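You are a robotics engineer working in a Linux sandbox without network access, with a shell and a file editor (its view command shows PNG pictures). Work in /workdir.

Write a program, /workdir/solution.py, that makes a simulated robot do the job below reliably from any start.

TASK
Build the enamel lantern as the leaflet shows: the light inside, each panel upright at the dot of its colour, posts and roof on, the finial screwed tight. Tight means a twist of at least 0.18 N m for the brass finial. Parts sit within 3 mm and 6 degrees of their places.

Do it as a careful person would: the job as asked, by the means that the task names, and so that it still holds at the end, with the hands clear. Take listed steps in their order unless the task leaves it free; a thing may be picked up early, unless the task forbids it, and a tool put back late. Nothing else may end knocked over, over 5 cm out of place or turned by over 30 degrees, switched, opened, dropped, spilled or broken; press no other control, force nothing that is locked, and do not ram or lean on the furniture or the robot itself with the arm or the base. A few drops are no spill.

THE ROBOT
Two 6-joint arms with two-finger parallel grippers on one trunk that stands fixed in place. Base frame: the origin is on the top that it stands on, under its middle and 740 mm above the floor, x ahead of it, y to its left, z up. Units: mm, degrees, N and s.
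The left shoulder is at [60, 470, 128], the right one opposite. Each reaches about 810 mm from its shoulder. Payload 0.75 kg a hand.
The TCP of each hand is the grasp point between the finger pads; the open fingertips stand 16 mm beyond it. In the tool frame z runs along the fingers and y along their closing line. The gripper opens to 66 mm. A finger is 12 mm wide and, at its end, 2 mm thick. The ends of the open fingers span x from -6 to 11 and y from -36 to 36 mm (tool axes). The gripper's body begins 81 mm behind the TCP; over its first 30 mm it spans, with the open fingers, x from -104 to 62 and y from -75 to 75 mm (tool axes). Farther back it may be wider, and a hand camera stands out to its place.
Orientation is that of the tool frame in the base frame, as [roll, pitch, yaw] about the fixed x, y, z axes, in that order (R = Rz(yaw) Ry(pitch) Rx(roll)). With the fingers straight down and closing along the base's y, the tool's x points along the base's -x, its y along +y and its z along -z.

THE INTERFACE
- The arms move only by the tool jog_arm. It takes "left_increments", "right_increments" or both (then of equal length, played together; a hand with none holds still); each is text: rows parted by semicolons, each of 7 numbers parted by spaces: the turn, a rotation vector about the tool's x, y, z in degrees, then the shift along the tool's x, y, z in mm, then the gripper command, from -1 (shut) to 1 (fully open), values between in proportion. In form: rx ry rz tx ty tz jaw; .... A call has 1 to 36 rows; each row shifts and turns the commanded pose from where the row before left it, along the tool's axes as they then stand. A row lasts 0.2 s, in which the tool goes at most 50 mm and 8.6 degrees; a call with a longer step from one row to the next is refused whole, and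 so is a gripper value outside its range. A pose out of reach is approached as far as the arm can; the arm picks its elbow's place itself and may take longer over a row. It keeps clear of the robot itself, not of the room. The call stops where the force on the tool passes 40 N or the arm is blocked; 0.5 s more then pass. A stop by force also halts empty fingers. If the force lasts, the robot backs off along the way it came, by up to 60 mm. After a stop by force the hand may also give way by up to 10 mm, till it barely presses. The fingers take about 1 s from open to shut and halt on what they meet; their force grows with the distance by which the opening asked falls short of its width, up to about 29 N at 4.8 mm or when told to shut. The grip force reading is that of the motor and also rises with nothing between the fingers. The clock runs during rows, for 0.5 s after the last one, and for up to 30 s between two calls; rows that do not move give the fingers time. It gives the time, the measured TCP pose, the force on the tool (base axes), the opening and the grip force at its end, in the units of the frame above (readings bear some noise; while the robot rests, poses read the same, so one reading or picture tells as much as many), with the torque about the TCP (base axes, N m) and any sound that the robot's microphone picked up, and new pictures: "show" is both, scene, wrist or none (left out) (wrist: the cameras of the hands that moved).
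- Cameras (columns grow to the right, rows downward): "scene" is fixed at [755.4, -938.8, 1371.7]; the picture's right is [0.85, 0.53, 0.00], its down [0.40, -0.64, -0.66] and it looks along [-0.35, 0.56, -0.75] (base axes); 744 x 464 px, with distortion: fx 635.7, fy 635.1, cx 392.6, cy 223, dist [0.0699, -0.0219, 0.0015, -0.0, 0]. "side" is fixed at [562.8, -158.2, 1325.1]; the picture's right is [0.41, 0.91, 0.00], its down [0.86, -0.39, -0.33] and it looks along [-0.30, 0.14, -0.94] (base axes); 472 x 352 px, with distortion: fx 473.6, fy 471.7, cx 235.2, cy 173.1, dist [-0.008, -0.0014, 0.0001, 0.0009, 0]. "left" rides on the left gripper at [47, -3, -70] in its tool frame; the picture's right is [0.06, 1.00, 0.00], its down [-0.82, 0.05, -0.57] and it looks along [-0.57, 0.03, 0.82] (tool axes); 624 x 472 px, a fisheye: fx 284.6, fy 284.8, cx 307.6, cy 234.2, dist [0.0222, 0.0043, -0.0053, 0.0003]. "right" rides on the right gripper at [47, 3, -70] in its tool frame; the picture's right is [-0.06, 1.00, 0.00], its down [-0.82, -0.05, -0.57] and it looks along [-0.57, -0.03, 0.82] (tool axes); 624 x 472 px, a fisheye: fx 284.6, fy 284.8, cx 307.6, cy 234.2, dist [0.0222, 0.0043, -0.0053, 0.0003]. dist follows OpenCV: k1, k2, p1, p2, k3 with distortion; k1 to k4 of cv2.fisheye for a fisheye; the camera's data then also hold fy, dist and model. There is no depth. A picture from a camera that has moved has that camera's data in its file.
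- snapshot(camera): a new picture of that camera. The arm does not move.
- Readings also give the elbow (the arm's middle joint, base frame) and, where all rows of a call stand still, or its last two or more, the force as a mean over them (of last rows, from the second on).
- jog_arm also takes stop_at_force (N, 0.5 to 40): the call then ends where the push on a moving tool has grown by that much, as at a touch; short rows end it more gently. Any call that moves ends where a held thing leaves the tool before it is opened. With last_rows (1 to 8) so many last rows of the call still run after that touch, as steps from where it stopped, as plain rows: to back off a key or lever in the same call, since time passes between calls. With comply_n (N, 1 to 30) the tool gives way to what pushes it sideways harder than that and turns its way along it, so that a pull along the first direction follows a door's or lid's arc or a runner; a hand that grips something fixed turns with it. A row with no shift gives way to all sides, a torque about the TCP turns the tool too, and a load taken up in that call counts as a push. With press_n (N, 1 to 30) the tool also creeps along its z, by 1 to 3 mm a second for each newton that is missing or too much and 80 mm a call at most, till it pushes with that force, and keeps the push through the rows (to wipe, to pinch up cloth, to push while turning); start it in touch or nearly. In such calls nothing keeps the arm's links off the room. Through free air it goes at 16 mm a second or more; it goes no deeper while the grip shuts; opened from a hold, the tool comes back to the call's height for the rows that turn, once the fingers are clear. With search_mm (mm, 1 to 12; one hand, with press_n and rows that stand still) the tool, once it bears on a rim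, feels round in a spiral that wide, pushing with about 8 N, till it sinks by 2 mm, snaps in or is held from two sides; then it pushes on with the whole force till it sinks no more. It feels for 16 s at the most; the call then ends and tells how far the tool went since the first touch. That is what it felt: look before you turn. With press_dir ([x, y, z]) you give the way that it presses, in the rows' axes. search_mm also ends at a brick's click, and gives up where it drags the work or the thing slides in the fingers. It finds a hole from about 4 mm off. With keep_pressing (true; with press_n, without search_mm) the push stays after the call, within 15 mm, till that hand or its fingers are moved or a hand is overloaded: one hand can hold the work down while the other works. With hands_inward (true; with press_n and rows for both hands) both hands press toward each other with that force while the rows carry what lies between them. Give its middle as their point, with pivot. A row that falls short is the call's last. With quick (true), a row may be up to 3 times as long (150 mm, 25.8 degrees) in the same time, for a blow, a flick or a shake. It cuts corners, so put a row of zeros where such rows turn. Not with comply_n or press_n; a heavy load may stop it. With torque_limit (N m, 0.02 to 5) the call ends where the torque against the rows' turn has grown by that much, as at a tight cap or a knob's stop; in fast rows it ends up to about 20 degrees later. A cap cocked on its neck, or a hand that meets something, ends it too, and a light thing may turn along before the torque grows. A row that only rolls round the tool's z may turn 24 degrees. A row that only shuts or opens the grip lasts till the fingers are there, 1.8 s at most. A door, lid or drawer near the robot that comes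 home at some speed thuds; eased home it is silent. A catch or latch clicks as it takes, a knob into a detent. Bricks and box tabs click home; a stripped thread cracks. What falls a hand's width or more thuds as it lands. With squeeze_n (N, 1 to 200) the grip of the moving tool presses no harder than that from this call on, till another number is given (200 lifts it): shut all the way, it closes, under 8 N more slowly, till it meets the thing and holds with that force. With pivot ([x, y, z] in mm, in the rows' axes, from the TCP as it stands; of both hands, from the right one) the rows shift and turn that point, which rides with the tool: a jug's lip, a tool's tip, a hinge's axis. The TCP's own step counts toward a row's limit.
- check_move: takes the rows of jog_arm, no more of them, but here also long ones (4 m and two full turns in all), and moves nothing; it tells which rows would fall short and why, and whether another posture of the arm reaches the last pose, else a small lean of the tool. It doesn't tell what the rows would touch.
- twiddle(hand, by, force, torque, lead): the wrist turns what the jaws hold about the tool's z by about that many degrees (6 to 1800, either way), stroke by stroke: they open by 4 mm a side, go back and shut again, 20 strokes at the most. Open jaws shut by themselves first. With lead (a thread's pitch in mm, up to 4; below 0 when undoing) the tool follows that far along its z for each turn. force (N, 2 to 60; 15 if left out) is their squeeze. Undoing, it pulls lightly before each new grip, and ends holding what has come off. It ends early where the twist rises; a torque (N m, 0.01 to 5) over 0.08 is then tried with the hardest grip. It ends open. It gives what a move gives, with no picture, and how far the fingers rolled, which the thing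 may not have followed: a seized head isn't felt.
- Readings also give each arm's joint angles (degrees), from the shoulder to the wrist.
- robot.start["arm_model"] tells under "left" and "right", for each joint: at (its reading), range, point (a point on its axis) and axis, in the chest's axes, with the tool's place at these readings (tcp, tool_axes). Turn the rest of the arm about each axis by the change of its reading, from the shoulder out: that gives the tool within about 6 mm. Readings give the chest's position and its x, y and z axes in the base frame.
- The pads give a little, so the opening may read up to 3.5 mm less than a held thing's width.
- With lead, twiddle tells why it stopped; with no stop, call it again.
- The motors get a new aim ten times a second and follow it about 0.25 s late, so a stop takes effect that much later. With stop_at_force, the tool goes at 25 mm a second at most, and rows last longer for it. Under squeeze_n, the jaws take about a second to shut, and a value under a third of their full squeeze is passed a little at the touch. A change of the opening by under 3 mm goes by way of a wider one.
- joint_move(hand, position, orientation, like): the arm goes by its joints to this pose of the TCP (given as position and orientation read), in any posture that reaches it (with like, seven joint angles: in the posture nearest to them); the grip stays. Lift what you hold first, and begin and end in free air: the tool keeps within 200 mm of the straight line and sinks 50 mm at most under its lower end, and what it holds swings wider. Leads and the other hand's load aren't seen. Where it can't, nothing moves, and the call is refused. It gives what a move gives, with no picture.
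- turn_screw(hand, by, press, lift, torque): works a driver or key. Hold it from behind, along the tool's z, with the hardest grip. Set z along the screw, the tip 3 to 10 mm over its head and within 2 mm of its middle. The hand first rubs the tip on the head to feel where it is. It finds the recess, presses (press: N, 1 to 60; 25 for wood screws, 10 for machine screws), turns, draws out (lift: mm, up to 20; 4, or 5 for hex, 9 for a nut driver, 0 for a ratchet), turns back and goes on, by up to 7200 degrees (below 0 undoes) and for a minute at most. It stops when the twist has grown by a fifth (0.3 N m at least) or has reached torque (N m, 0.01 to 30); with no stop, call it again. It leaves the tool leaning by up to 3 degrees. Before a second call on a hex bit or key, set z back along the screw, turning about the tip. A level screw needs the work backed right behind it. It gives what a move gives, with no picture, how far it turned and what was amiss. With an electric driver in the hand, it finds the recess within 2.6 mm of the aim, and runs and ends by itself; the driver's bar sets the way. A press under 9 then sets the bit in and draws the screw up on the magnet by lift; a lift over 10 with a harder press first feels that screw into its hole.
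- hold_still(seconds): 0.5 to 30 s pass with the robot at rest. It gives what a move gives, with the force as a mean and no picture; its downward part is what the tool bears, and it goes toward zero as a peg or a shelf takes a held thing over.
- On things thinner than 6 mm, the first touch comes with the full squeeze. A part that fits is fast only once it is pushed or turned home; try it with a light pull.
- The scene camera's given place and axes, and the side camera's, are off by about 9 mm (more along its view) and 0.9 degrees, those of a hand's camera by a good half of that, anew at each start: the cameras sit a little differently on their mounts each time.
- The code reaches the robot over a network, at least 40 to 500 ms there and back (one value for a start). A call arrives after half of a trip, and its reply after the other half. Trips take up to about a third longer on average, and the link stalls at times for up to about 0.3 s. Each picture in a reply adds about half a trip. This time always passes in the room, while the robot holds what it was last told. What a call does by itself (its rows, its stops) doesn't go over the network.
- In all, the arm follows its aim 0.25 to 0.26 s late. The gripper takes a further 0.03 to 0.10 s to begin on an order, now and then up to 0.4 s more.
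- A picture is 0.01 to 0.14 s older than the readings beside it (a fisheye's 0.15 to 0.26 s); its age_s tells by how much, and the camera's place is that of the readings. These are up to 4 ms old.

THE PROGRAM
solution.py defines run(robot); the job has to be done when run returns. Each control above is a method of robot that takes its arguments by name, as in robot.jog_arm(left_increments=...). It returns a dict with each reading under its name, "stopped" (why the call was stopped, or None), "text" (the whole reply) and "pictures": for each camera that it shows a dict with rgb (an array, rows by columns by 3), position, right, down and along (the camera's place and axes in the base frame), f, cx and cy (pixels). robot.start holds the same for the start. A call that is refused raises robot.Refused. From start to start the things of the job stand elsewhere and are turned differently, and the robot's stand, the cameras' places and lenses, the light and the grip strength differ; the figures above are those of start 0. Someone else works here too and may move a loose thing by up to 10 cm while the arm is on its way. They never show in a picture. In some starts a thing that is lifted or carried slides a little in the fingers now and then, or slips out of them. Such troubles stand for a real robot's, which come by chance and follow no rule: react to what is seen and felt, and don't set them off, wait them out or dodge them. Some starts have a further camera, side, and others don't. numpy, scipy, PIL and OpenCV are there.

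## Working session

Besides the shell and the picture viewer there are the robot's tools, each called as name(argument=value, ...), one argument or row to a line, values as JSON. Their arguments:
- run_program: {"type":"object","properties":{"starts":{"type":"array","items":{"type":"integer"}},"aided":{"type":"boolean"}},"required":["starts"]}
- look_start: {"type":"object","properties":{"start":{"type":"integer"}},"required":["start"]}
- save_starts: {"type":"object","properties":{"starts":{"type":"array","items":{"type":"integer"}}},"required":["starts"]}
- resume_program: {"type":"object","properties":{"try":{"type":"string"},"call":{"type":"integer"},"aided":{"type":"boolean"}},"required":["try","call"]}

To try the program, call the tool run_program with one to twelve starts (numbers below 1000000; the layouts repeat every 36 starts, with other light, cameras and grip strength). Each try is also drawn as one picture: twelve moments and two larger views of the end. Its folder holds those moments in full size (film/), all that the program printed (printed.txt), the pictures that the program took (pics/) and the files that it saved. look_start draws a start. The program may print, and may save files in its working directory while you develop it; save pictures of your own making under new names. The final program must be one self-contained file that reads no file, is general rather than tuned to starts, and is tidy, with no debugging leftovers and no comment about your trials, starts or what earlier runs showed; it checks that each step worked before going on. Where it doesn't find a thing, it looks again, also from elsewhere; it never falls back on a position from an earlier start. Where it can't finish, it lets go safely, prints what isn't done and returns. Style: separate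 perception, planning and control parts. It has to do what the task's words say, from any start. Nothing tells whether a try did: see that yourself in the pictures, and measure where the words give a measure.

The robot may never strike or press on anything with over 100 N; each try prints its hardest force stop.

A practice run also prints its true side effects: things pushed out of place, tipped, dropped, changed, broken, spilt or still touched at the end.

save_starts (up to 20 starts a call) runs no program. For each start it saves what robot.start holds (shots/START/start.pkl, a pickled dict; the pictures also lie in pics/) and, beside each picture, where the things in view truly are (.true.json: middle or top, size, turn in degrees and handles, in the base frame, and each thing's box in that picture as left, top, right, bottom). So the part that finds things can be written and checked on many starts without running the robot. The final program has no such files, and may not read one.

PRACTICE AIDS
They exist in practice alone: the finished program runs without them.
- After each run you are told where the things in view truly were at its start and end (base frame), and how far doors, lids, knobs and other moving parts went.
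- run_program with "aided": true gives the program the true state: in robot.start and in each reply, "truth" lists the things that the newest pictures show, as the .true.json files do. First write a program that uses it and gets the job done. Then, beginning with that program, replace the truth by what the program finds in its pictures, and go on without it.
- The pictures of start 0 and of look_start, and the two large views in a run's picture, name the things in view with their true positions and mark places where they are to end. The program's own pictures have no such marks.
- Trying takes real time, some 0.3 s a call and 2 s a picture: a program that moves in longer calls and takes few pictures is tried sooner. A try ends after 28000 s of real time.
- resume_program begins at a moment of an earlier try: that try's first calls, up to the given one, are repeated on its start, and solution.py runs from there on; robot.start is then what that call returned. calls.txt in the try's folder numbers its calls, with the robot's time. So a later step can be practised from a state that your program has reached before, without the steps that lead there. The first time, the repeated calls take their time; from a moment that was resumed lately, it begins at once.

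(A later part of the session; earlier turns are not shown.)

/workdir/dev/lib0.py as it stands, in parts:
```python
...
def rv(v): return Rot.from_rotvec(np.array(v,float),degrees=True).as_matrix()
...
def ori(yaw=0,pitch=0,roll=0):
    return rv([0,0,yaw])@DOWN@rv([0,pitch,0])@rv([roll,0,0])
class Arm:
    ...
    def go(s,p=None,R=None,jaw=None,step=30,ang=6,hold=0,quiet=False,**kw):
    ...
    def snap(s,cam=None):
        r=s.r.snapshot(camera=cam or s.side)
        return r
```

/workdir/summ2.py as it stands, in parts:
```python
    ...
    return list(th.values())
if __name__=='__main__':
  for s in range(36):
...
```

run_program(
  starts=[11],
  aided=true,
)

```text
start 11: the program ran to its end; ended at 27 s after 21 calls; force stops 0; side effects: none; picture: runs/003_start11/film.png
truly, at the start (base frame, mm): lantern base middle [223.0, -21.0, 94.0], turned 89.0 degrees; blue crane panel middle [200.0, -280.0, 67.0], turned 90.0 degrees; teal pine panel middle [125.0, -190.0, 67.0], turned 90.0 degrees; yellow blossom panel middle [50.0, -280.0, 67.0], turned 90.0 degrees; blue crane panel middle [50.0, -190.0, 67.0], turned 90.0 degrees; teal pine panel middle [200.0, -190.0, 67.0], turned 90.0 degrees; yellow blossom panel middle [125.0, -280.0, 67.0], turned 90.0 degrees; red lantern post middle [95.0, 195.0, 63.0], turned 90.0 degrees; red lantern post middle [95.0, 255.0, 63.0], turned 90.0 degrees; red lantern post middle [95.0, 315.0, 63.0], turned 90.0 degrees; red lantern post middle [40.0, 195.0, 63.0], turned 90.0 degrees; red lantern post middle [40.0, 255.0, 63.0], turned 90.0 degrees; red lantern post middle [40.0, 315.0, 63.0], turned 90.0 degrees; cream ring light middle [329.0, -293.0, 23.0], turned -121.0 degrees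; green lantern roof middle [238.0, 259.0, 34.0], turned 162.0 degrees; brass finial middle [342.0, -199.0, 20.0], turned -15.0 degrees
truly, at the end (base frame, mm): lantern base middle [223.0, -21.0, 94.0], turned 89.0 degrees; blue crane panel middle [200.0, -280.0, 67.0], turned 90.0 degrees; teal pine panel middle [125.0, -190.0, 67.0], turned 90.0 degrees; yellow blossom panel middle [50.0, -280.0, 67.0], turned 90.0 degrees; blue crane panel middle [50.0, -190.0, 67.0], turned 90.0 degrees; teal pine panel middle [200.0, -190.0, 67.0], turned 90.0 degrees; yellow blossom panel middle [125.0, -280.0, 67.0], turned 90.0 degrees; red lantern post middle [95.0, 195.0, 63.0], turned 90.0 degrees; red lantern post middle [95.0, 255.0, 63.0], turned 90.0 degrees; red lantern post middle [95.0, 315.0, 63.0], turned 90.0 degrees; red lantern post middle [40.0, 195.0, 63.0], turned 90.0 degrees; red lantern post middle [40.0, 255.0, 63.0], turned 90.0 degrees; red lantern post middle [40.0, 315.0, 63.0], turned 90.0 degrees; cream ring light middle [329.0, -293.0, 23.0], turned -121.0 degrees; green lantern roof middle [238.0, 259.0, 34.0], turned 162.0 degrees; brass finial middle [342.0, -199.0, 20.0], turned -15.0 degrees
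6.4]
right_position: [299.7, -196.4, 278.4]
right_orientation: [179.8, 0.0, -179.9]
right_force: [4.5, 6.9, 3.5]
right_mean force: [4.41, 6.0, 3.39]
right_ft_torque: [0.08, -0.03, -0.06]
right_opening: 65.9
right_grasp_force: 0.1
right_joint angles: [48.7, 1.6, 0.0, 78.5, 0.1, 99.8, 48.6]
right_elbow: [105.0, -421.1, 425.6]
right joints allow a turn about the tool's z of: [120.0, -220.0]
chest position: [-0.1, -0.1, 127.8]
chest axes: [[1.0, 0.0, 0.0], [0.0, 1.0, 0.0], [0.0, 0.0, 1.0]]
dict_keys(['stopped', 'text', 't', 'left_position', 'left_orientation', 'left_force', 'left_mean force', 'left_ft_torque', 'left_opening', 'left_grasp_force', 'left_joint angles', 'left_elbow', 'right_position', 'right_orientation', 'right_force', 'right_mean force', 'right_ft_torque', 'right_opening', 'right_grasp_force', 'right_joint angles', 'right_elbow', "right joints allow a turn about the tool's z of", 'chest position', 'chest axes', 'truth', 'pictures'])
right t 2.6 cmd [ 300. -200.  280.] err [-0.3  3.4 -1.6] [0.2 0.  0.1] F [4.6, 5.6, 3.0] q [48.7, 1.5, 0.0, 78.5, 0.1, 99.8, 48.6] open 65.9
right t 3.9 cmd [ 300. -200.  280.] err [-0.4  3.2 -1.7] [0.2 0.  0.1] F [3.9, 5.4, 2.0] q [48.7, 1.5, 0.0, 78.6, 0.1, 99.8, 48.6] open 65.9
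right t 5.1 cmd [ 300. -200.  280.] err [-0.4  3.1 -1.7] [0.2 0.  0.1] F [4.4, 5.9, 3.1] q [48.7, 1.5, 0.0, 78.6, 0.1, 99.8, 48.6] open 65.9
taken
dict_keys(['stopped', 'text', 'taken', 'truth', 'pictures'])
right t 9.8 cmd [ 150. -130.  260.] err [ 0.4 -1.8 -0.7] [-0.2  -0.61 -0.29] F [-0.7, -8.7, -4.5] q [79.3, 11.0, 0.0, 72.2, -8.3, 115.6, -22.7] open 65.9
right t 12.5 cmd [  20. -130.  260.] err [ 0.4  2.1 -4.5] [-0.7  -0.98 -0.36] F [-1.4, 7.4, 3.9] q [103.7, 8.1, 0.0, 77.1, -13.3, 111.7, -39.0] open 65.9
right t 14.5 cmd [ -60. -130.  200.] err [ 2.5  2.3 -6.5] [-0.46 -1.58 -0.59] F [-2.4, 7.7, 1.6] q [109.7, 1.5, 0.0, 94.9, -1.4, 84.7, -39.6] open 65.9
left t 17.4 cmd [300. 200. 280.] err [ 0.3 -1.9 -1.5] [-0.3  0.1 -0.2] F [5.0, -7.0, 3.6] q [48.4, 1.4, 0.0, 78.7, 0.3, 99.8, 48.2] open 66.1
left t 21.9 cmd [150. 130. 260.] err [-0.2  3.1  0.9] [-0.18 -0.45  0.33] F [-1.1, 7.5, -4.6] q [79.2, 10.5, 0.0, 72.5, -8.0, 115.4, -22.7] open 66.1
left t 24.5 cmd [ 20. 130. 260.] err [-1.5 -0.9 -2.7] [ 0.15 -1.05  0.39] F [-1.8, -8.2, 4.0] q [104.1, 7.7, 0.0, 77.3, -13.4, 111.5, -38.6] open 66.1
left t 26.6 cmd [-60. 130. 200.] err [ 1.8 -1.1 -3.9] [ 0.22 -1.38  0.39] F [-2.8, -6.0, 2.3] q [109.8, 1.0, 0.0, 95.0, -1.3, 84.7, -39.7] open 66.1
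```

```bash
cd /workdir; ls -R runs/003_start11; cat runs/003_start11/calls.txt; head -30 runs/003_start11/printed.txt
```

```text
runs/003_start11:
calls.txt
film
film.png
pics
printed.txt
solution.py

runs/003_start11/film:
00_0s.png
01_5s.png
02_5s.png
03_13s.png
04_13s.png
05_15s.png
06_15s.png
07_22s.png
08_22s.png
09_27s.png
10_27s.png
11_27s.png

runs/003_start11/pics:
000_left.json
000_left.png
000_right.json
000_right.png
000_scene.json
000_scene.png
000_side.json
000_side.png
006_right.json
006_right.png
008_right.json
008_right.png
011_right.json
011_right.png
013_right.json
013_right.png
014_scene.json
014_scene.png
015_side.json
015_side.png
019_left.json
019_left.png
021_left.json
021_left.png
023_left.json
023_left.png
024_scene.json
024_scene.png
1 1.4 s jog_arm
2 2.6 s jog_arm
3 3.9 s jog_arm
4 5.1 s jog_arm
5 5.3 s snapshot
6 9.8 s jog_arm
7 9.9 s snapshot
8 12.5 s jog_arm
9 12.6 s snapshot
10 14.5 s jog_arm
11 14.7 s snapshot
12 14.9 s snapshot
13 15.1 s snapshot
14 17.4 s jog_arm
15 21.9 s jog_arm
16 22.0 s snapshot
17 24.5 s jog_arm
18 24.6 s snapshot
19 26.6 s jog_arm
20 26.7 s snapshot
21 26.9 s snapshot
/workdir/runs/003_start11 ['Refused', 'start']
right t 1.4 cmd [ 300. -200.  280.] err [-0.3  3.6 -1.6] [0.2 0.  0.1] F [4.5, 6.9, 3.5] q [48.7, 1.6, 0.0, 78.5, 0.1, 99.8, 48.6] open 65.9
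t: 1.4
left_position: [347.9, 51.5, 214.8]
left_orientation: [178.8, -1.0, 179.5]
left_force: [-5.4, 7.4, -4.6]
left_mean force: [-5.4, 7.4, -4.09]
left_ft_torque: [-0.1, -0.09, 0.03]
left_opening: 66.1
left_grasp_force: 0.1
left_joint angles: [55.4, 35.8, 0.0, 39.2, 0.2, 106.6, 54.9]
left_elbow: [187.9, 285.6, 336.4]
right_position: [299.7, -196.4, 278.4]
right_orientation: [179.8, 0.0, -179.9]
right_force: [4.5, 6.9, 3.5]
right_mean force: [4.41, 6.0, 3.39]
right_ft_torque: [0.08, -0.03, -0.06]
right_opening: 65.9
right_grasp_force: 0.1
right_joint angles: [48.7, 1.6, 0.0, 78.5, 0.1, 99.8, 48.6]
right_elbow: [105.0, -421.1, 425.6]
right joints allow a turn about the tool's z of: [120.0, -220.0]
chest position: [-0.1, -0.1, 127.8]
chest axes: [[1.0, 0.0, 0.0], [0.0, 1.0, 0.0], [0.0, 0.0, 1.0]]
dict_keys(['stopped', 'text', 't', 'left_position', 'left_orientation', 'left_force', 'left_mean force', 'left_ft_torque', 'left_opening', 'left_grasp_force', 'left_joint angles', 'left_elbow', 'right_position', 'right_orientation', 'right_force', 'right_mean force', 'right_ft_torque', 'right_opening', 'right_grasp_force', 'right_joint angles', 'right_elbow', "right joints allow a turn about the tool's z of", 'chest position', 'chest axes', 'truth', 'pictures'])
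right t 2.6 cmd [ 300. -200.  280.] err [-0.3  3.4 -1.6] [0.2 0.  0.1] F [4.6, 5.6, 3.0] q [48.7, 1.5, 0.0, 78.5, 0.1, 99.8, 48.6] open 65.9
right t 3.9 cmd [ 300. -200.  280.] err [-0.4  3.2 -1.7] [0.2 0.  0.1] F [3.9, 5.4, 2.0] q [48.7, 1.5, 0.0, 78.6, 0.1, 99.8, 48.6] open 65.9
right t 5.1 cmd [ 300. -200.  280.] err [-0.4  3.1 -1.7] [0.2 0.  0.1] F [4.4, 5.9, 3.1] q [48.7, 1.5, 0.0, 78.6, 0.1, 99.8, 48.6] open 65.9
taken
dict_keys(['stopped', 'text', 'taken', 'truth', 'pictures'])
```

View /workdir/runs/003_start11/film.png

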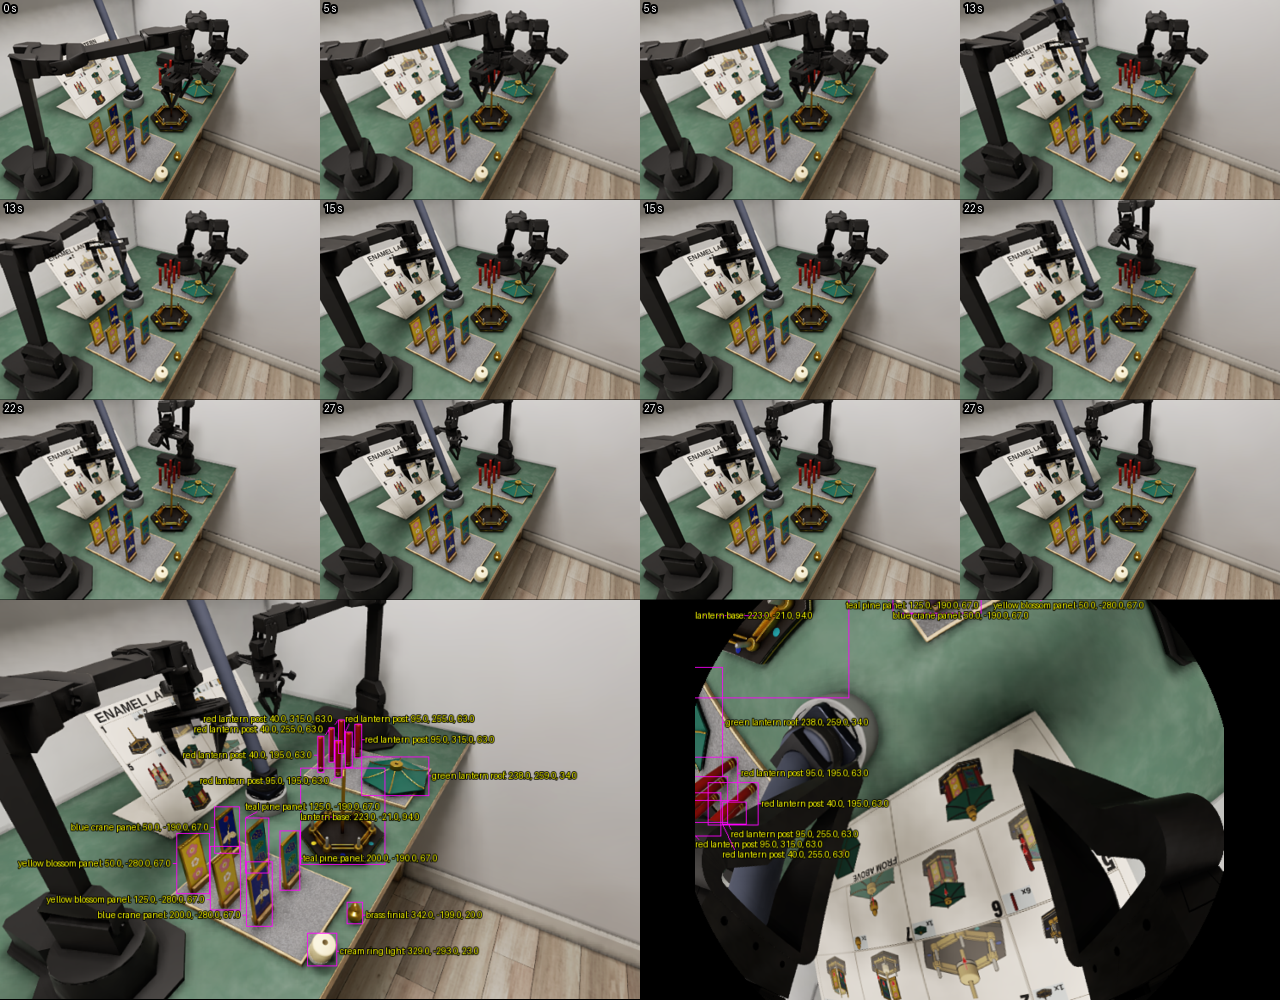

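```bash
cd /workdir; python3 -c "
from PIL import Image
im=Image.new('RGB',(936*2,708*2))
for i,s in enumerate(['011_right','013_right','021_left','023_left']):
    im.paste(Image.open(f'runs/003_start11/pics/{s}.png').rotate(180).resize((936,708),Image.LANCZOS),((i%2)*936,(i//2)*708))
im.save('pics/m.png')"
```

```text
(no output)
```

View /workdir/pics/m.png

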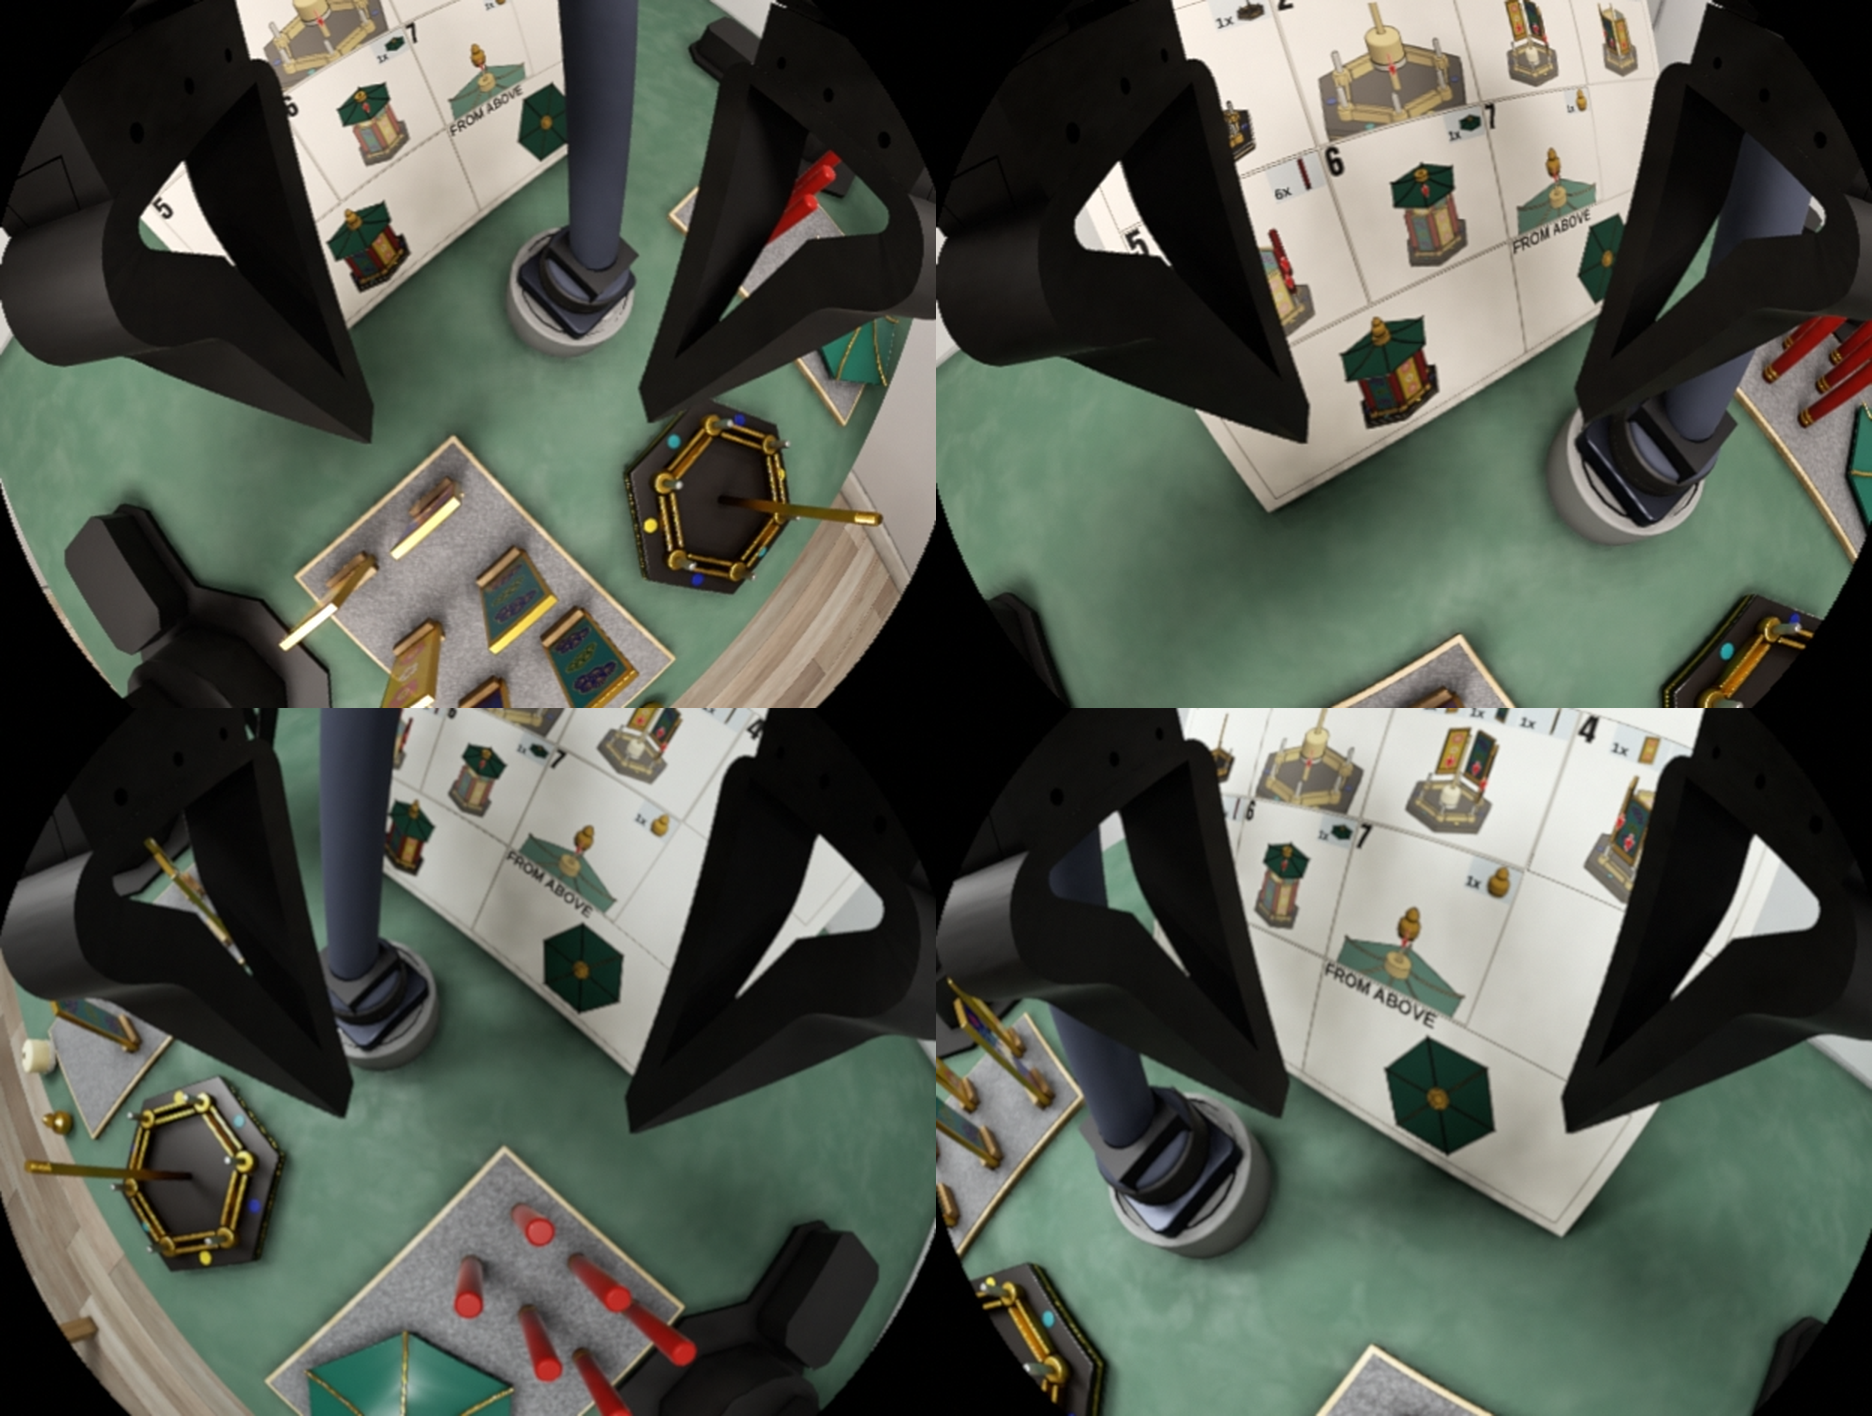

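```bash
cd /workdir; cat >> dev/lib0.py <<'E'
CAM=np.array([47.,0,-70]);ALONG=np.array([-.57,0,.82])
def view(target,yaw,pitch,dist,off=15):
    """TCP pose that shows the target `off` degrees above the picture's middle."""
    R=ori(yaw,pitch)
    d=rv([0,off,0])@ALONG
    c=np.array(target,float)-dist*(R@d)
    return c-R@CAM,R
LOG=[]
def shot(a,name):
    r=a.snap()
    LOG.append(dict(name=name,side=a.side,pic=r['pictures'][a.side],read={k:v for k,v in a.last.items() if k not in('pictures','text')},truth=r.get('truth'),cmd=(a.p,a.R)))
    pickle.dump(LOG,open('log.pkl','wb'))
E
cat > solution.py <<'E'
import sys,os
sys.path.insert(0,'/workdir/dev')
from lib0 import *
def run(robot):
    R=Arm(robot,'right');L=Arm(robot,'left')
    R.go([300,-200,280],ori(0),hold=2)
    L.go([300,250,280],ori(0),hold=2)
    R.go([150,-160,300],ori(100,0),hold=2)
    R.go([-110,-140,300],ori(170,-20),hold=2); shot(R,'leaf')
    R.go([-150,-140,270],ori(180,-30),hold=2); shot(R,'leaf')
    R.go([-150,-60,270],ori(170,-30),hold=2); shot(R,'leaf')
    R.go([-120,-140,300],ori(170,-20),hold=2)
    R.go([150,-160,300],ori(100,0),hold=2)
    L.go([150,160,300],ori(-100,0),hold=2)
    L.go([-110,140,300],ori(-170,-20),hold=2); shot(L,'leaf')
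    L.go([-150,140,270],ori(-180,-30),hold=2); shot(L,'leaf')
    L.go([-150,60,270],ori(-170,-30),hold=2); shot(L,'leaf')
    L.go([-120,140,300],ori(-170,-20),hold=2)
    L.go([150,160,300],ori(-100,0),hold=2)
    L.go([300,300,280],ori(0),hold=2)
    B=np.array([223,-21,0.])
    # ring of views round the base
    def polar(a,r,z): return B+[r*np.cos(np.radians(a)),r*np.sin(np.radians(a)),z]
    R.go([250,-200,280],ori(0),hold=2)
    R.go(polar(0,0,230),ori(0,10),hold=2);shot(R,'base')
    R.go(polar(0,0,230),ori(90,10),hold=2);shot(R,'base')
    R.go(polar(-90,60,230),ori(90,0),hold=2);shot(R,'base')
    R.go(polar(-90,60,160),ori(90,0),hold=2);shot(R,'base')
    R.go(polar(-60,70,160),ori(120,0),hold=2);shot(R,'base')
    R.go(polar(-60,70,100),ori(120,0),hold=2);shot(R,'base')
    R.go(polar(-30,70,100),ori(150,0),hold=2);shot(R,'base')
    R.go(polar(-30,70,70),ori(150,0),hold=2);shot(R,'base')
    R.go(polar(-30,100,60),ori(150,-20),hold=2);shot(R,'base')
    R.go(polar(0,100,60),ori(180,-20),hold=2);shot(R,'base')
    R.go(polar(0,70,70),ori(180,0),hold=2);shot(R,'base')
    R.go(polar(0,50,80),ori(180,15),hold=2);shot(R,'base')
    R.go(polar(0,50,190),ori(180,0),hold=2);shot(R,'rod')
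    R.go(polar(0,50,170),ori(180,-30),hold=2);shot(R,'rod')
    R.go([330,-150,200],ori(180,0),hold=2);shot(R,'panel')
    R.go([260,-190,140],ori(180,0),hold=2);shot(R,'panel')
    R.go([260,-190,70],ori(180,0),hold=2);shot(R,'panel')
    R.go([260,-235,70],ori(160,-20),hold=2);shot(R,'panel')
    R.go([342,-199,70],ori(180,0),hold=2);shot(R,'fin')
    R.go([380,-199,40],ori(180,-30),hold=2);shot(R,'fin')
    R.go([380,-199,80],ori(180,-30),hold=2)
    R.go([380,-293,50],ori(180,-30),hold=2);shot(R,'light')
    R.go([329,-293,80],ori(180,0),hold=2);shot(R,'light')
    R.go([329,-293,80],ori(90,0),hold=2);shot(R,'light')
    R.go([329,-293,200],ori(90,0),hold=2);shot(R,'light')
    R.go([200,-280,160],ori(90,0),hold=2);shot(R,'panel')
    R.go([200,-280,140],ori(90,20),hold=2);shot(R,'panel')
    R.go([300,-300,280],ori(0),hold=2)
    L.go([238,259,150],ori(0,15),hold=2);shot(L,'roof')
    L.go([238,259,90],ori(-90,0),hold=2);shot(L,'roof')
    L.go([238,259,90],ori(-180,0),hold=2);shot(L,'roof')
    L.go([340,259,60],ori(-180,-30),hold=2);shot(L,'roof')
    L.go([340,259,160],ori(-180,0),hold=2);shot(L,'roof')
    L.go([140,255,160],ori(-180,0),hold=2);shot(L,'post')
    L.go([150,195,80],ori(-180,0),hold=2);shot(L,'post')
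    L.go([150,195,80],ori(-180,-20),hold=2);shot(L,'post')
    L.go([150,195,200],ori(-180,0),hold=2)
E
cat > dev/sheet.py <<'E'
import sys,pickle,numpy as np,cv2
def sheet(ims,out,cols=3,scale=1,labels=None):
    h,w=ims[0].shape[:2];h=int(h*scale);w=int(w*scale)
    rows=(len(ims)+cols-1)//cols
    S=np.zeros((rows*h,cols*w,3),np.uint8)
    for i,im in enumerate(ims):
        im=cv2.resize(im,(w,h),interpolation=cv2.INTER_CUBIC if scale>=1 else cv2.INTER_AREA).copy()
        if labels: cv2.putText(im,str(labels[i]),(4,h-6),0,.5,(255,255,0),1)
        S[i//cols*h:(i//cols+1)*h,i%cols*w:(i%cols+1)*w]=im
    cv2.imwrite(out,S[...,::-1])
if __name__=='__main__':
    L=pickle.load(open(sys.argv[1]+'/log.pkl','rb'))
    idx=eval(sys.argv[2]);cols=int(sys.argv[3]);sc=float(sys.argv[4])
    rot=len(sys.argv)>5
    sheet([L[i]['pic']['rgb'][::-1,::-1] if rot else L[i]['pic']['rgb'] for i in idx],'/workdir/pics/m.png',cols,sc,[f"{i} {L[i]['name']}" for i in idx])
E
```

```text
(no output)
```

run_program(
  starts=[11],
  aided=true,
)

```text
start 11: the program ran to its end; ended at 137 s after 93 calls; force stops 0; side effects: none; picture: runs/004_start11/film.png
truly, at the start (base frame, mm): lantern base middle [223.0, -21.0, 94.0], turned 89.0 degrees; blue crane panel middle [200.0, -280.0, 67.0], turned 90.0 degrees; teal pine panel middle [125.0, -190.0, 67.0], turned 90.0 degrees; yellow blossom panel middle [50.0, -280.0, 67.0], turned 90.0 degrees; blue crane panel middle [50.0, -190.0, 67.0], turned 90.0 degrees; teal pine panel middle [200.0, -190.0, 67.0], turned 90.0 degrees; yellow blossom panel middle [125.0, -280.0, 67.0], turned 90.0 degrees; red lantern post middle [95.0, 195.0, 63.0], turned 90.0 degrees; red lantern post middle [95.0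, 255.0, 63.0], turned 90.0 degrees; red lantern post middle [95.0, 315.0, 63.0], turned 90.0 degrees; red lantern post middle [40.0, 195.0, 63.0], turned 90.0 degrees; red lantern post middle [40.0, 255.0, 63.0], turned 90.0 degrees; red lantern post middle [40.0, 315.0, 63.0], turned 90.0 degrees; cream ring light middle [329.0, -293.0, 23.0], turned -121.0 degrees; green lantern roof middle [238.0, 259.0, 34.0], turned 162.0 degrees; brass finial middle [342.0, -199.0, 20.0], turned -15.0 degrees
truly, at the end (base frame, mm): lantern base middle [230.0, -31.0, 94.0], turned 96.0 degrees; blue crane panel middle [200.0, -280.0, 67.0], turned 90.0 degrees; teal pine panel middle [125.0, -190.0, 67.0], turned 90.0 degrees; yellow blossom panel middle [50.0, -280.0, 67.0], turned 90.0 degrees; blue crane panel middle [50.0, -190.0, 67.0], turned 90.0 degrees; teal pine panel middle [200.0, -190.0, 67.0], turned 90.0 degrees; yellow blossom panel middle [125.0, -280.0, 67.0], turned 90.0 degrees; red lantern post middle [95.0, 195.0, 63.0], turned 90.0 degrees; red lantern post middle [95.0, 255.0, 63.0], turned 90.0 degrees; red lantern post middle [95.0, 315.0, 63.0], turned 90.0 degrees; red lantern post middle [40.0, 195.0, 63.0], turned 90.0 degrees; red lantern post middle [40.0, 255.0, 63.0], turned 90.0 degrees; red lantern post middle [40.0, 315.0, 63.0], turned 90.0 degrees; cream ring light middle [329.0, -293.0, 23.0], turned -121.0 degrees; green lantern roof middle [238.0, 259.0, 34.0], turned 162.0 degrees; brass finial middle [342.0, -199.0, 20.0], turned -15.0 degrees
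1.19  3.95] F [0.5, 0.0, -3.9] q [33.6, 36.8, 0.0, 70.9, 14.9, 99.8, -151.4] open 65.9
right t 94.6 cmd [ 380. -293.   50.] err [12.2  8.  -4.4] [0.15 0.7  3.3 ] F [8.0, 3.3, -2.4] q [23.7, 31.3, 0.0, 85.7, 10.4, 92.0, -162.0] open 65.9
right t 96.9 cmd [ 329. -293.   80.] err [13.6  2.5 -1.5] [0.39 0.41 3.4 ] F [7.1, 2.9, -1.3] q [32.1, 2.7, 0.0, 116.6, 0.6, 60.9, -151.6] open 65.9
right t 101.2 cmd [ 329. -293.   80.] err [11.7  1.4 -1.9] [0.09 0.5  3.4 ] F [2.3, 0.3, -0.9] q [32.3, 2.5, 0.0, 116.9, 0.3, 61.0, -61.3] open 65.9
right t 103.3 cmd [ 329. -293.  200.] err [11.5  1.3 -6.1] [-0.23  0.99  3.5 ] F [-0.3, 0.5, -4.5] q [32.3, -4.1, 0.0, 101.4, 0.3, 83.7, -61.3] open 65.9
right t 105.6 cmd [ 200. -280.  160.] err [12.6 -4.8  0. ] [ 0.1 -0.1  3.4] F [5.0, 4.0, 1.1] q [50.5, -21.1, 0.0, 124.5, -0.1, 76.4, -42.9] open 65.9
right t 107.7 cmd [ 200. -280.  140.] err [10.3 -8.4 -0.6] [ 0.31 -0.27  3.  ] F [-1.8, -5.0, -2.3] q [59.6, -9.7, 0.0, 120.5, -11.0, 85.9, -31.0] open 65.9
right t 112.1 cmd [ 300. -300.  280.] err [ 9.3 -0.8 -1.2] [0.4  0.11 3.9 ] F [-4.0, -3.0, -4.0] q [33.9, -10.4, 0.0, 91.9, 0.5, 98.5, 30.0] open 65.9
left t 114.2 cmd [238. 259. 150.] err [13.1  4.3  5.2] [-1.09 -0.77 -2.92] F [0.5, 0.5, 2.5] q [40.6, -6.0, 0.0, 112.1, 9.5, 84.6, 35.6] open 66.1
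left t 118.6 cmd [238. 259.  90.] err [13.   2.7  1.1] [-0.5  -0.09 -2.9 ] F [4.3, -5.1, 0.1] q [47.3, -8.0, 0.0, 126.4, 0.2, 61.2, -45.8] open 66.1
left t 122.9 cmd [238. 259.  90.] err [11.8  2.7  0.8] [-0.3  -0.19 -2.4 ] F [3.9, -2.3, -0.3] q [47.6, -8.0, 0.0, 126.5, 0.0, 61.2, -134.8] open 66.1
left t 125.2 cmd [340. 259.  60.] err [ 7.6 -3.   2.5] [-0.35  0.01 -3.3 ] F [-7.8, 4.2, -1.0] q [29.4, 24.7, 0.0, 93.1, 13.0, 89.4, -157.3] open 66.1
left t 127.5 cmd [340. 259. 160.] err [12.1 -1.3 -0.6] [-0.29  0.21 -3.  ] F [5.5, -4.3, 0.9] q [35.8, 1.7, 0.0, 101.2, 0.4, 77.0, -147.3] open 66.1
left t 130.2 cmd [140. 255. 160.] err [13.3  8.   1.5] [-0.62 -0.78 -3.  ] F [3.4, -4.0, 1.5] q [66.1, -24.3, 0.0, 126.7, -0.5, 76.7, -116.8] open 66.1
left t 132.2 cmd [150. 195.  80.] err [ 8.4 11.1  1.8] [-0.12 -0.6  -3.  ] F [-1.3, 4.0, -0.6] q [69.9, -7.2, 0.0, 127.5, -0.7, 59.3, -112.8] open 66.1
left t 134.3 cmd [150. 195.  80.] err [5.5 9.6 1.1] [-0.29 -0.39 -3.3 ] F [-4.1, 4.6, -1.3] q [58.8, -0.1, 0.0, 122.1, 17.3, 70.0, -132.2] open 66.1
left t 136.4 cmd [150. 195. 200.] err [ 7.6 10.9 -3.2] [ 0.29 -0.31 -3.  ] F [0.6, 2.2, -4.5] q [70.0, -14.1, 0.0, 111.2, -0.4, 83.1, -112.9] open 66.1
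```

```bash
cd /workdir; cut -c1-190 runs/004_start11/printed.txt | head -45; python3 -c "
import pickle
L=pickle.load(open('runs/004_start11/log.pkl','rb'))
for i,l in enumerate(L):
    print(i,l['name'],[ (t['centre'],t['yaw']) for t in l['truth'] if 'base' in t['name']] if isinstance(l['truth'],list) else l['truth'])
"; python3 dev/sheet.py runs/004_start11 "[0,1,2,3,4,5]" 3 1 r
```

```text
right t 1.4 cmd [ 300. -200.  280.] err [-0.3  3.6 -1.6] [0.2 0.  0.1] F [4.5, 6.9, 3.5] q [48.7, 1.6, 0.0, 78.5, 0.1, 99.8, 48.6] open 65.9
left t 4.0 cmd [300. 250. 280.] err [ 0.6 -1.8 -0.6] [-0.5  0.1  0.1] F [4.6, -4.5, 3.4] q [42.4, -5.6, 0.0, 86.6, 0.4, 98.7, 42.5] open 66.1
right t 8.5 cmd [ 150. -160.  300.] err [ 0.5  1.4 -4. ] [-0.84 -0.45 -0.6 ] F [1.3, 3.5, -2.4] q [74.2, -4.9, 0.0, 82.7, -0.7, 102.9, -25.4] open 65.9
right t 12.1 cmd [-110. -140.  300.] err [ 1.6 -1.2 -5. ] [-0.32 -1.77 -0.6 ] F [1.6, -6.7, -3.7] q [108.7, -3.8, 0.0, 83.5, 15.8, 91.1, -59.2] open 65.9
right t 14.0 cmd [-150. -140.  270.] err [ 2.1  1.2 -0.6] [ 0.43 -1.4  -0.74] F [0.3, 1.4, 3.6] q [108.9, -2.2, 0.0, 89.5, 26.9, 82.9, -71.6] open 65.9
right t 15.5 cmd [-150.  -60.  270.] err [ -0.8 -29.8  -6.1] [-0.2  -1.39  3.9 ] F [2.1, -6.8, -4.0] q [107.4, 5.6, 0.0, 80.9, 26.3, 82.2, -67.5] open 65.9
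right t 17.6 cmd [-120. -140.  300.] err [  4.3 -20.4  -6.4] [-0.09 -1.3   3.37] F [-1.5, 6.2, 2.3] q [110.4, -6.3, 0.0, 86.8, 16.5, 90.7, -61.5] open 65.9
right t 21.2 cmd [ 150. -160.  300.] err [  1.4 -10.1  -0.8] [-0.13 -0.33  3.6 ] F [-2.8, -4.8, -5.1] q [73.3, -7.3, 0.0, 84.6, -0.4, 102.8, -30.5] open 65.9
left t 25.7 cmd [150. 160. 300.] err [-0.8  4.8 -0.2] [-0.26 -0.36  0.7 ] F [-0.9, 7.2, -6.2] q [73.9, -6.7, 0.0, 83.8, -0.3, 102.5, -25.5] open 66.1
left t 29.3 cmd [-110.  140.  300.] err [ 1.6  4.4 -4.8] [ 0.23 -1.79  0.63] F [3.0, 5.7, -4.8] q [108.9, -4.4, 0.0, 84.2, 15.7, 90.9, -59.1] open 66.1
left t 31.2 cmd [-150.  140.  270.] err [1.7 0.7 0.2] [-0.7  -1.2   0.29] F [-0.9, -0.5, 3.7] q [109.0, -2.6, 0.0, 89.8, 27.0, 82.9, -72.0] open 66.1
left t 32.6 cmd [-150.   60.  270.] err [-1.5 28.6 -4.4] [ 0.06 -1.61 -3.4 ] F [1.7, 8.2, -4.6] q [107.6, 5.7, 0.0, 80.4, 25.8, 82.2, -66.8] open 66.1
left t 34.7 cmd [-120.  140.  300.] err [ 4.1 20.7 -4.4] [-0.29 -1.26 -2.93] F [-1.5, -6.8, 4.0] q [110.5, -6.6, 0.0, 86.7, 16.4, 90.6, -61.1] open 66.1
left t 38.3 cmd [150. 160. 300.] err [ 1.  11.6  0.2] [-0.28 -0.35 -3.8 ] F [-2.1, 5.6, -4.1] q [73.2, -7.8, 0.0, 85.0, -0.2, 102.5, -30.7] open 66.1
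left t 42.9 cmd [300. 300. 280.] err [9.4 1.3 0. ] [-0.6   0.02 -3.5 ] F [-3.6, 1.9, -2.6] q [33.8, -10.6, 0.0, 91.8, 0.5, 98.5, 30.3] open 66.1
right t 47.3 cmd [ 250. -200.  280.] err [ 3.7 -4.3  1.1] [ 0.11 -0.2   4.  ] F [-2.8, -2.2, -2.1] q [54.0, -5.1, 0.0, 85.8, -0.1, 99.2, 49.9] open 65.9
right t 49.9 cmd [223. -21. 230.] err [-2.3 -6.2  0.6] [-0.28 -0.41  3.45] F [-3.7, -10.1, -4.9] q [66.5, 27.8, 0.0, 50.3, 8.8, 106.4, 65.2] open 65.9
right t 54.1 cmd [223. -21. 230.] err [-0.9 -2.2 -8.2] [-0.9  -0.02  2.9 ] F [5.1, 14.3, 5.4] q [71.7, 35.0, 0.0, 39.9, -4.3, 115.2, -22.7] open 65.9
right t 55.8 cmd [223. -81. 230.] err [ 1.1 -2.1 -4.5] [-0.8  -0.12  3.1 ] F [3.7, 9.2, 2.4] q [67.2, 12.6, 0.0, 74.1, -0.4, 94.1, -26.0] open 65.9
right t 57.6 cmd [223. -81. 160.] err [ 1.3 -2.4  3.4] [ 0.11 -0.5   3.2 ] F [0.2, 2.8, 2.7] q [67.2, 12.4, 0.0, 86.2, -0.4, 81.1, -26.0] open 65.9
right t 59.9 cmd [258.   -81.62 160.  ] err [-2.1  -3.28  0.7 ] [-0.34 -0.21  3.2 ] F [-4.3, -7.2, -2.1] q [63.2, 15.1, 0.0, 82.9, -0.4, 82.3, -60.0] open 65.9
right t 61.5 cmd [258.   -81.62 100.  ] err [-0.4  -0.58  5.2 ] [ 0.37 -0.6   3.4 ] F [0.4, 0.1, 2.7] q [63.2, 17.6, 0.0, 90.1, -0.4, 71.8, -60.1] open 65.9
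right t 64.0 cmd [283.62 -56.   100.  ] err [-3.42 -2.4   1.9 ] [-0.14 -0.04  3.3 ] F [-5.0, -7.3, -0.6] q [61.9, 24.0, 0.0, 80.6, -0.2, 75.4, -91.4] open 65.9
right t 65.4 cmd [283.62 -56.    70.  ] err [-1.02  3.6  11.1 ] [ 1.02 -0.43  3.6 ] F [0.8, 3.7, 10.8] q [61.9, 25.7, 0.0, 82.1, 0.1, 71.1, -91.7] open 65.9
right t 67.5 cmd [309.6 -71.   60. ] err [-17.1  17.7  20.4] [ 2.45 -0.35  5.03] F [-7.9, 0.1, 14.3] q [52.3, 28.6, 0.0, 80.0, 21.6, 75.0, -109.5] open 65.9
right t 69.8 cmd [323. -21.  60.] err [-7.3  6.  20.2] [ 2.07 -0.02  3.75] F [-7.9, -10.2, 14.4] q [54.4, 46.1, 0.0, 48.7, 16.6, 96.3, -129.5] open 65.9
right t 71.9 cmd [293. -21.  70.] err [ 3.5  0.5 10.4] [ 1.1  -0.07  2.7 ] F [5.8, 6.1, 11.3] q [62.1, 32.7, 0.0, 70.4, 0.5, 75.9, -120.8] open 65.9
right t 73.7 cmd [273. -21.  80.] err [16.2 -0.4 21. ] [ 2.7  -1.49  1.26] F [9.9, 9.0, 16.9] q [68.5, 25.4, 0.0, 80.4, -15.5, 66.1, -107.1] open 65.9
right t 75.8 cmd [273. -21. 190.] err [-5.4 -2.9  1.6] [-0.09 -0.4   3.5 ] F [-5.2, -10.0, -3.5] q [65.2, 27.9, 0.0, 57.2, -0.4, 94.9, -118.4] open 65.9
right t 78.1 cmd [273. -21. 170.] err [-3.9 -2.3  0.8] [-0.07 -0.5   3.55] F [-8.3, -12.6, -3.9] q [55.9, 43.7, 0.0, 38.5, 25.3, 114.7, -120.5] open 65.9
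right t 80.4 cmd [ 330. -150.  200.] err [ 3.3  4.  -4.3] [-0.41  0.39  3.3 ] F [6.4, 7.9, 3.0] q [49.8, 13.1, 0.0, 79.1, 0.0, 88.3, -133.5] open 65.9
right t 82.4 cmd [ 260. -190.  140.] err [ 8.5 -1.8 -0.8] [-0.2   0.09  3.2 ] F [5.8, 6.0, 1.5] q [53.2, 0.4, 0.0, 106.8, -0.1, 73.0, -130.1] open 65.9
right t 84.3 cmd [ 260. -190.   70.] err [ 8.7 -0.9  5.9] [ 0.62 -0.58  3.2 ] F [1.1, 0.5, 2.5] q [53.2, 4.7, 0.0, 114.6, -0.1, 59.8, -129.9] open 65.9
right t 86.6 cmd [ 260. -235.   70.] err [10.8  0.7  5. ] [ 0.71 -0.86  3.36] F [-0.4, 1.1, 2.5] q [38.0, 6.1, 0.0, 115.4, 17.3, 70.2, -133.1] open 65.9
right t 88.9 cmd [ 342. -199.   70.] err [ 5.4 -1.3  1.5] [0.3  0.21 2.6 ] F [-3.9, -5.0, 0.9] q [43.1, 13.1, 0.0, 103.7, 0.3, 63.1, -139.8] open 65.9
right t 91.1 cmd [ 380. -199.   40.] err [4.9 5.1 1.6] [ 0.27 -0.19  3.45] F [-7.2, -5.6, -0.7] q [33.6, 37.8, 0.0, 74.3, 14.7, 93.9, -152.4] open 65.9
right t 92.8 cmd [ 380. -199.   80.] err [ 4.7  4.9 -9.4] [-0.3   1.19  3.95] F [0.5, 0.0, -3.9] q [33.6, 36.8, 0.0, 70.9, 14.9, 99.8, -151.4] open 65.9
right t 94.6 cmd [ 380. -293.   50.] err [12.2  8.  -4.4] [0.15 0.7  3.3 ] F [8.0, 3.3, -2.4] q [23.7, 31.3, 0.0, 85.7, 10.4, 92.0, -162.0] open 65.9
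right t 96.9 cmd [ 329. -293.   80.] err [13.6  2.5 -1.5] [0.39 0.41 3.4 ] F [7.1, 2.9, -1.3] q [32.1, 2.7, 0.0, 116.6, 0.6, 60.9, -151.6] open 65.9
right t 101.2 cmd [ 329. -293.   80.] err [11.7  1.4 -1.9] [0.09 0.5  3.4 ] F [2.3, 0.3, -0.9] q [32.3, 2.5, 0.0, 116.9, 0.3, 61.0, -61.3] open 65.9
right t 103.3 cmd [ 329. -293.  200.] err [11.5  1.3 -6.1] [-0.23  0.99  3.5 ] F [-0.3, 0.5, -4.5] q [32.3, -4.1, 0.0, 101.4, 0.3, 83.7, -61.3] open 65.9
right t 105.6 cmd [ 200. -280.  160.] err [12.6 -4.8  0. ] [ 0.1 -0.1  3.4] F [5.0, 4.0, 1.1] q [50.5, -21.1, 0.0, 124.5, -0.1, 76.4, -42.9] open 65.9
right t 107.7 cmd [ 200. -280.  140.] err [10.3 -8.4 -0.6] [ 0.31 -0.27  3.  ] F [-1.8, -5.0, -2.3] q [59.6, -9.7, 0.0, 120.5, -11.0, 85.9, -31.0] open 65.9
right t 112.1 cmd [ 300. -300.  280.] err [ 9.3 -0.8 -1.2] [0.4  0.11 3.9 ] F [-4.0, -3.0, -4.0] q [33.9, -10.4, 0.0, 91.9, 0.5, 98.5, 30.0] open 65.9
left t 114.2 cmd [238. 259. 150.] err [13.1  4.3  5.2] [-1.09 -0.77 -2.92] F [0.5, 0.5, 2.5] q [40.6, -6.0, 0.0, 112.1, 9.5, 84.6, 35.6] open 66.1
0 leaf [([223.0, -21.0, 94.0], 89.0)]
1 leaf [([223.0, -21.0, 94.0], 89.0)]
2 leaf [([223.0, -21.0, 94.0], 89.0)]
3 leaf [([223.0, -21.0, 94.0], 89.0)]
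4 leaf [([223.0, -21.0, 94.0], 89.0)]
5 leaf [([223.0, -21.0, 94.0], 89.0)]
6 base [([223.0, -21.0, 94.0], 89.0)]
7 base [([223.0, -21.0, 94.0], 89.0)]
8 base [([223.0, -21.0, 94.0], 89.0)]
9 base [([223.0, -21.0, 94.0], 89.0)]
10 base [([223.0, -21.0, 94.0], 89.0)]
11 base [([223.0, -21.0, 94.0], 89.0)]
12 base [([223.0, -21.0, 94.0], 89.0)]
13 base [([223.0, -21.0, 94.0], 89.0)]
14 base [([246.0, -31.0, 112.0], 87.0)]
15 base [([258.0, -22.0, 113.0], 96.0)]
16 base [([230.0, -30.0, 94.0], 96.0)]
17 base [([218.0, -32.0, 102.0], 96.0)]
18 rod [([230.0, -31.0, 94.0], 96.0)]
19 rod [([230.0, -31.0, 94.0], 96.0)]
20 panel [([230.0, -31.0, 94.0], 96.0)]
21 panel [([230.0, -31.0, 94.0], 96.0)]
22 panel [([230.0, -31.0, 94.0], 96.0)]
23 panel [([230.0, -31.0, 94.0], 96.0)]
24 fin [([230.0, -31.0, 94.0], 96.0)]
25 fin [([230.0, -31.0, 94.0], 96.0)]
26 light [([230.0, -31.0, 94.0], 96.0)]
27 light [([230.0, -31.0, 94.0], 96.0)]
28 light [([230.0, -31.0, 94.0], 96.0)]
29 light [([230.0, -31.0, 94.0], 96.0)]
30 panel [([230.0, -31.0, 94.0], 96.0)]
31 panel [([230.0, -31.0, 94.0], 96.0)]
32 roof [([230.0, -31.0, 94.0], 96.0)]
33 roof [([230.0, -31.0, 94.0], 96.0)]
34 roof [([230.0, -31.0, 94.0], 96.0)]
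35 roof [([230.0, -31.0, 94.0], 96.0)]
36 roof [([230.0, -31.0, 94.0], 96.0)]
37 post [([230.0, -31.0, 94.0], 96.0)]
38 post [([230.0, -31.0, 94.0], 96.0)]
39 post [([230.0, -31.0, 94.0], 96.0)]
```

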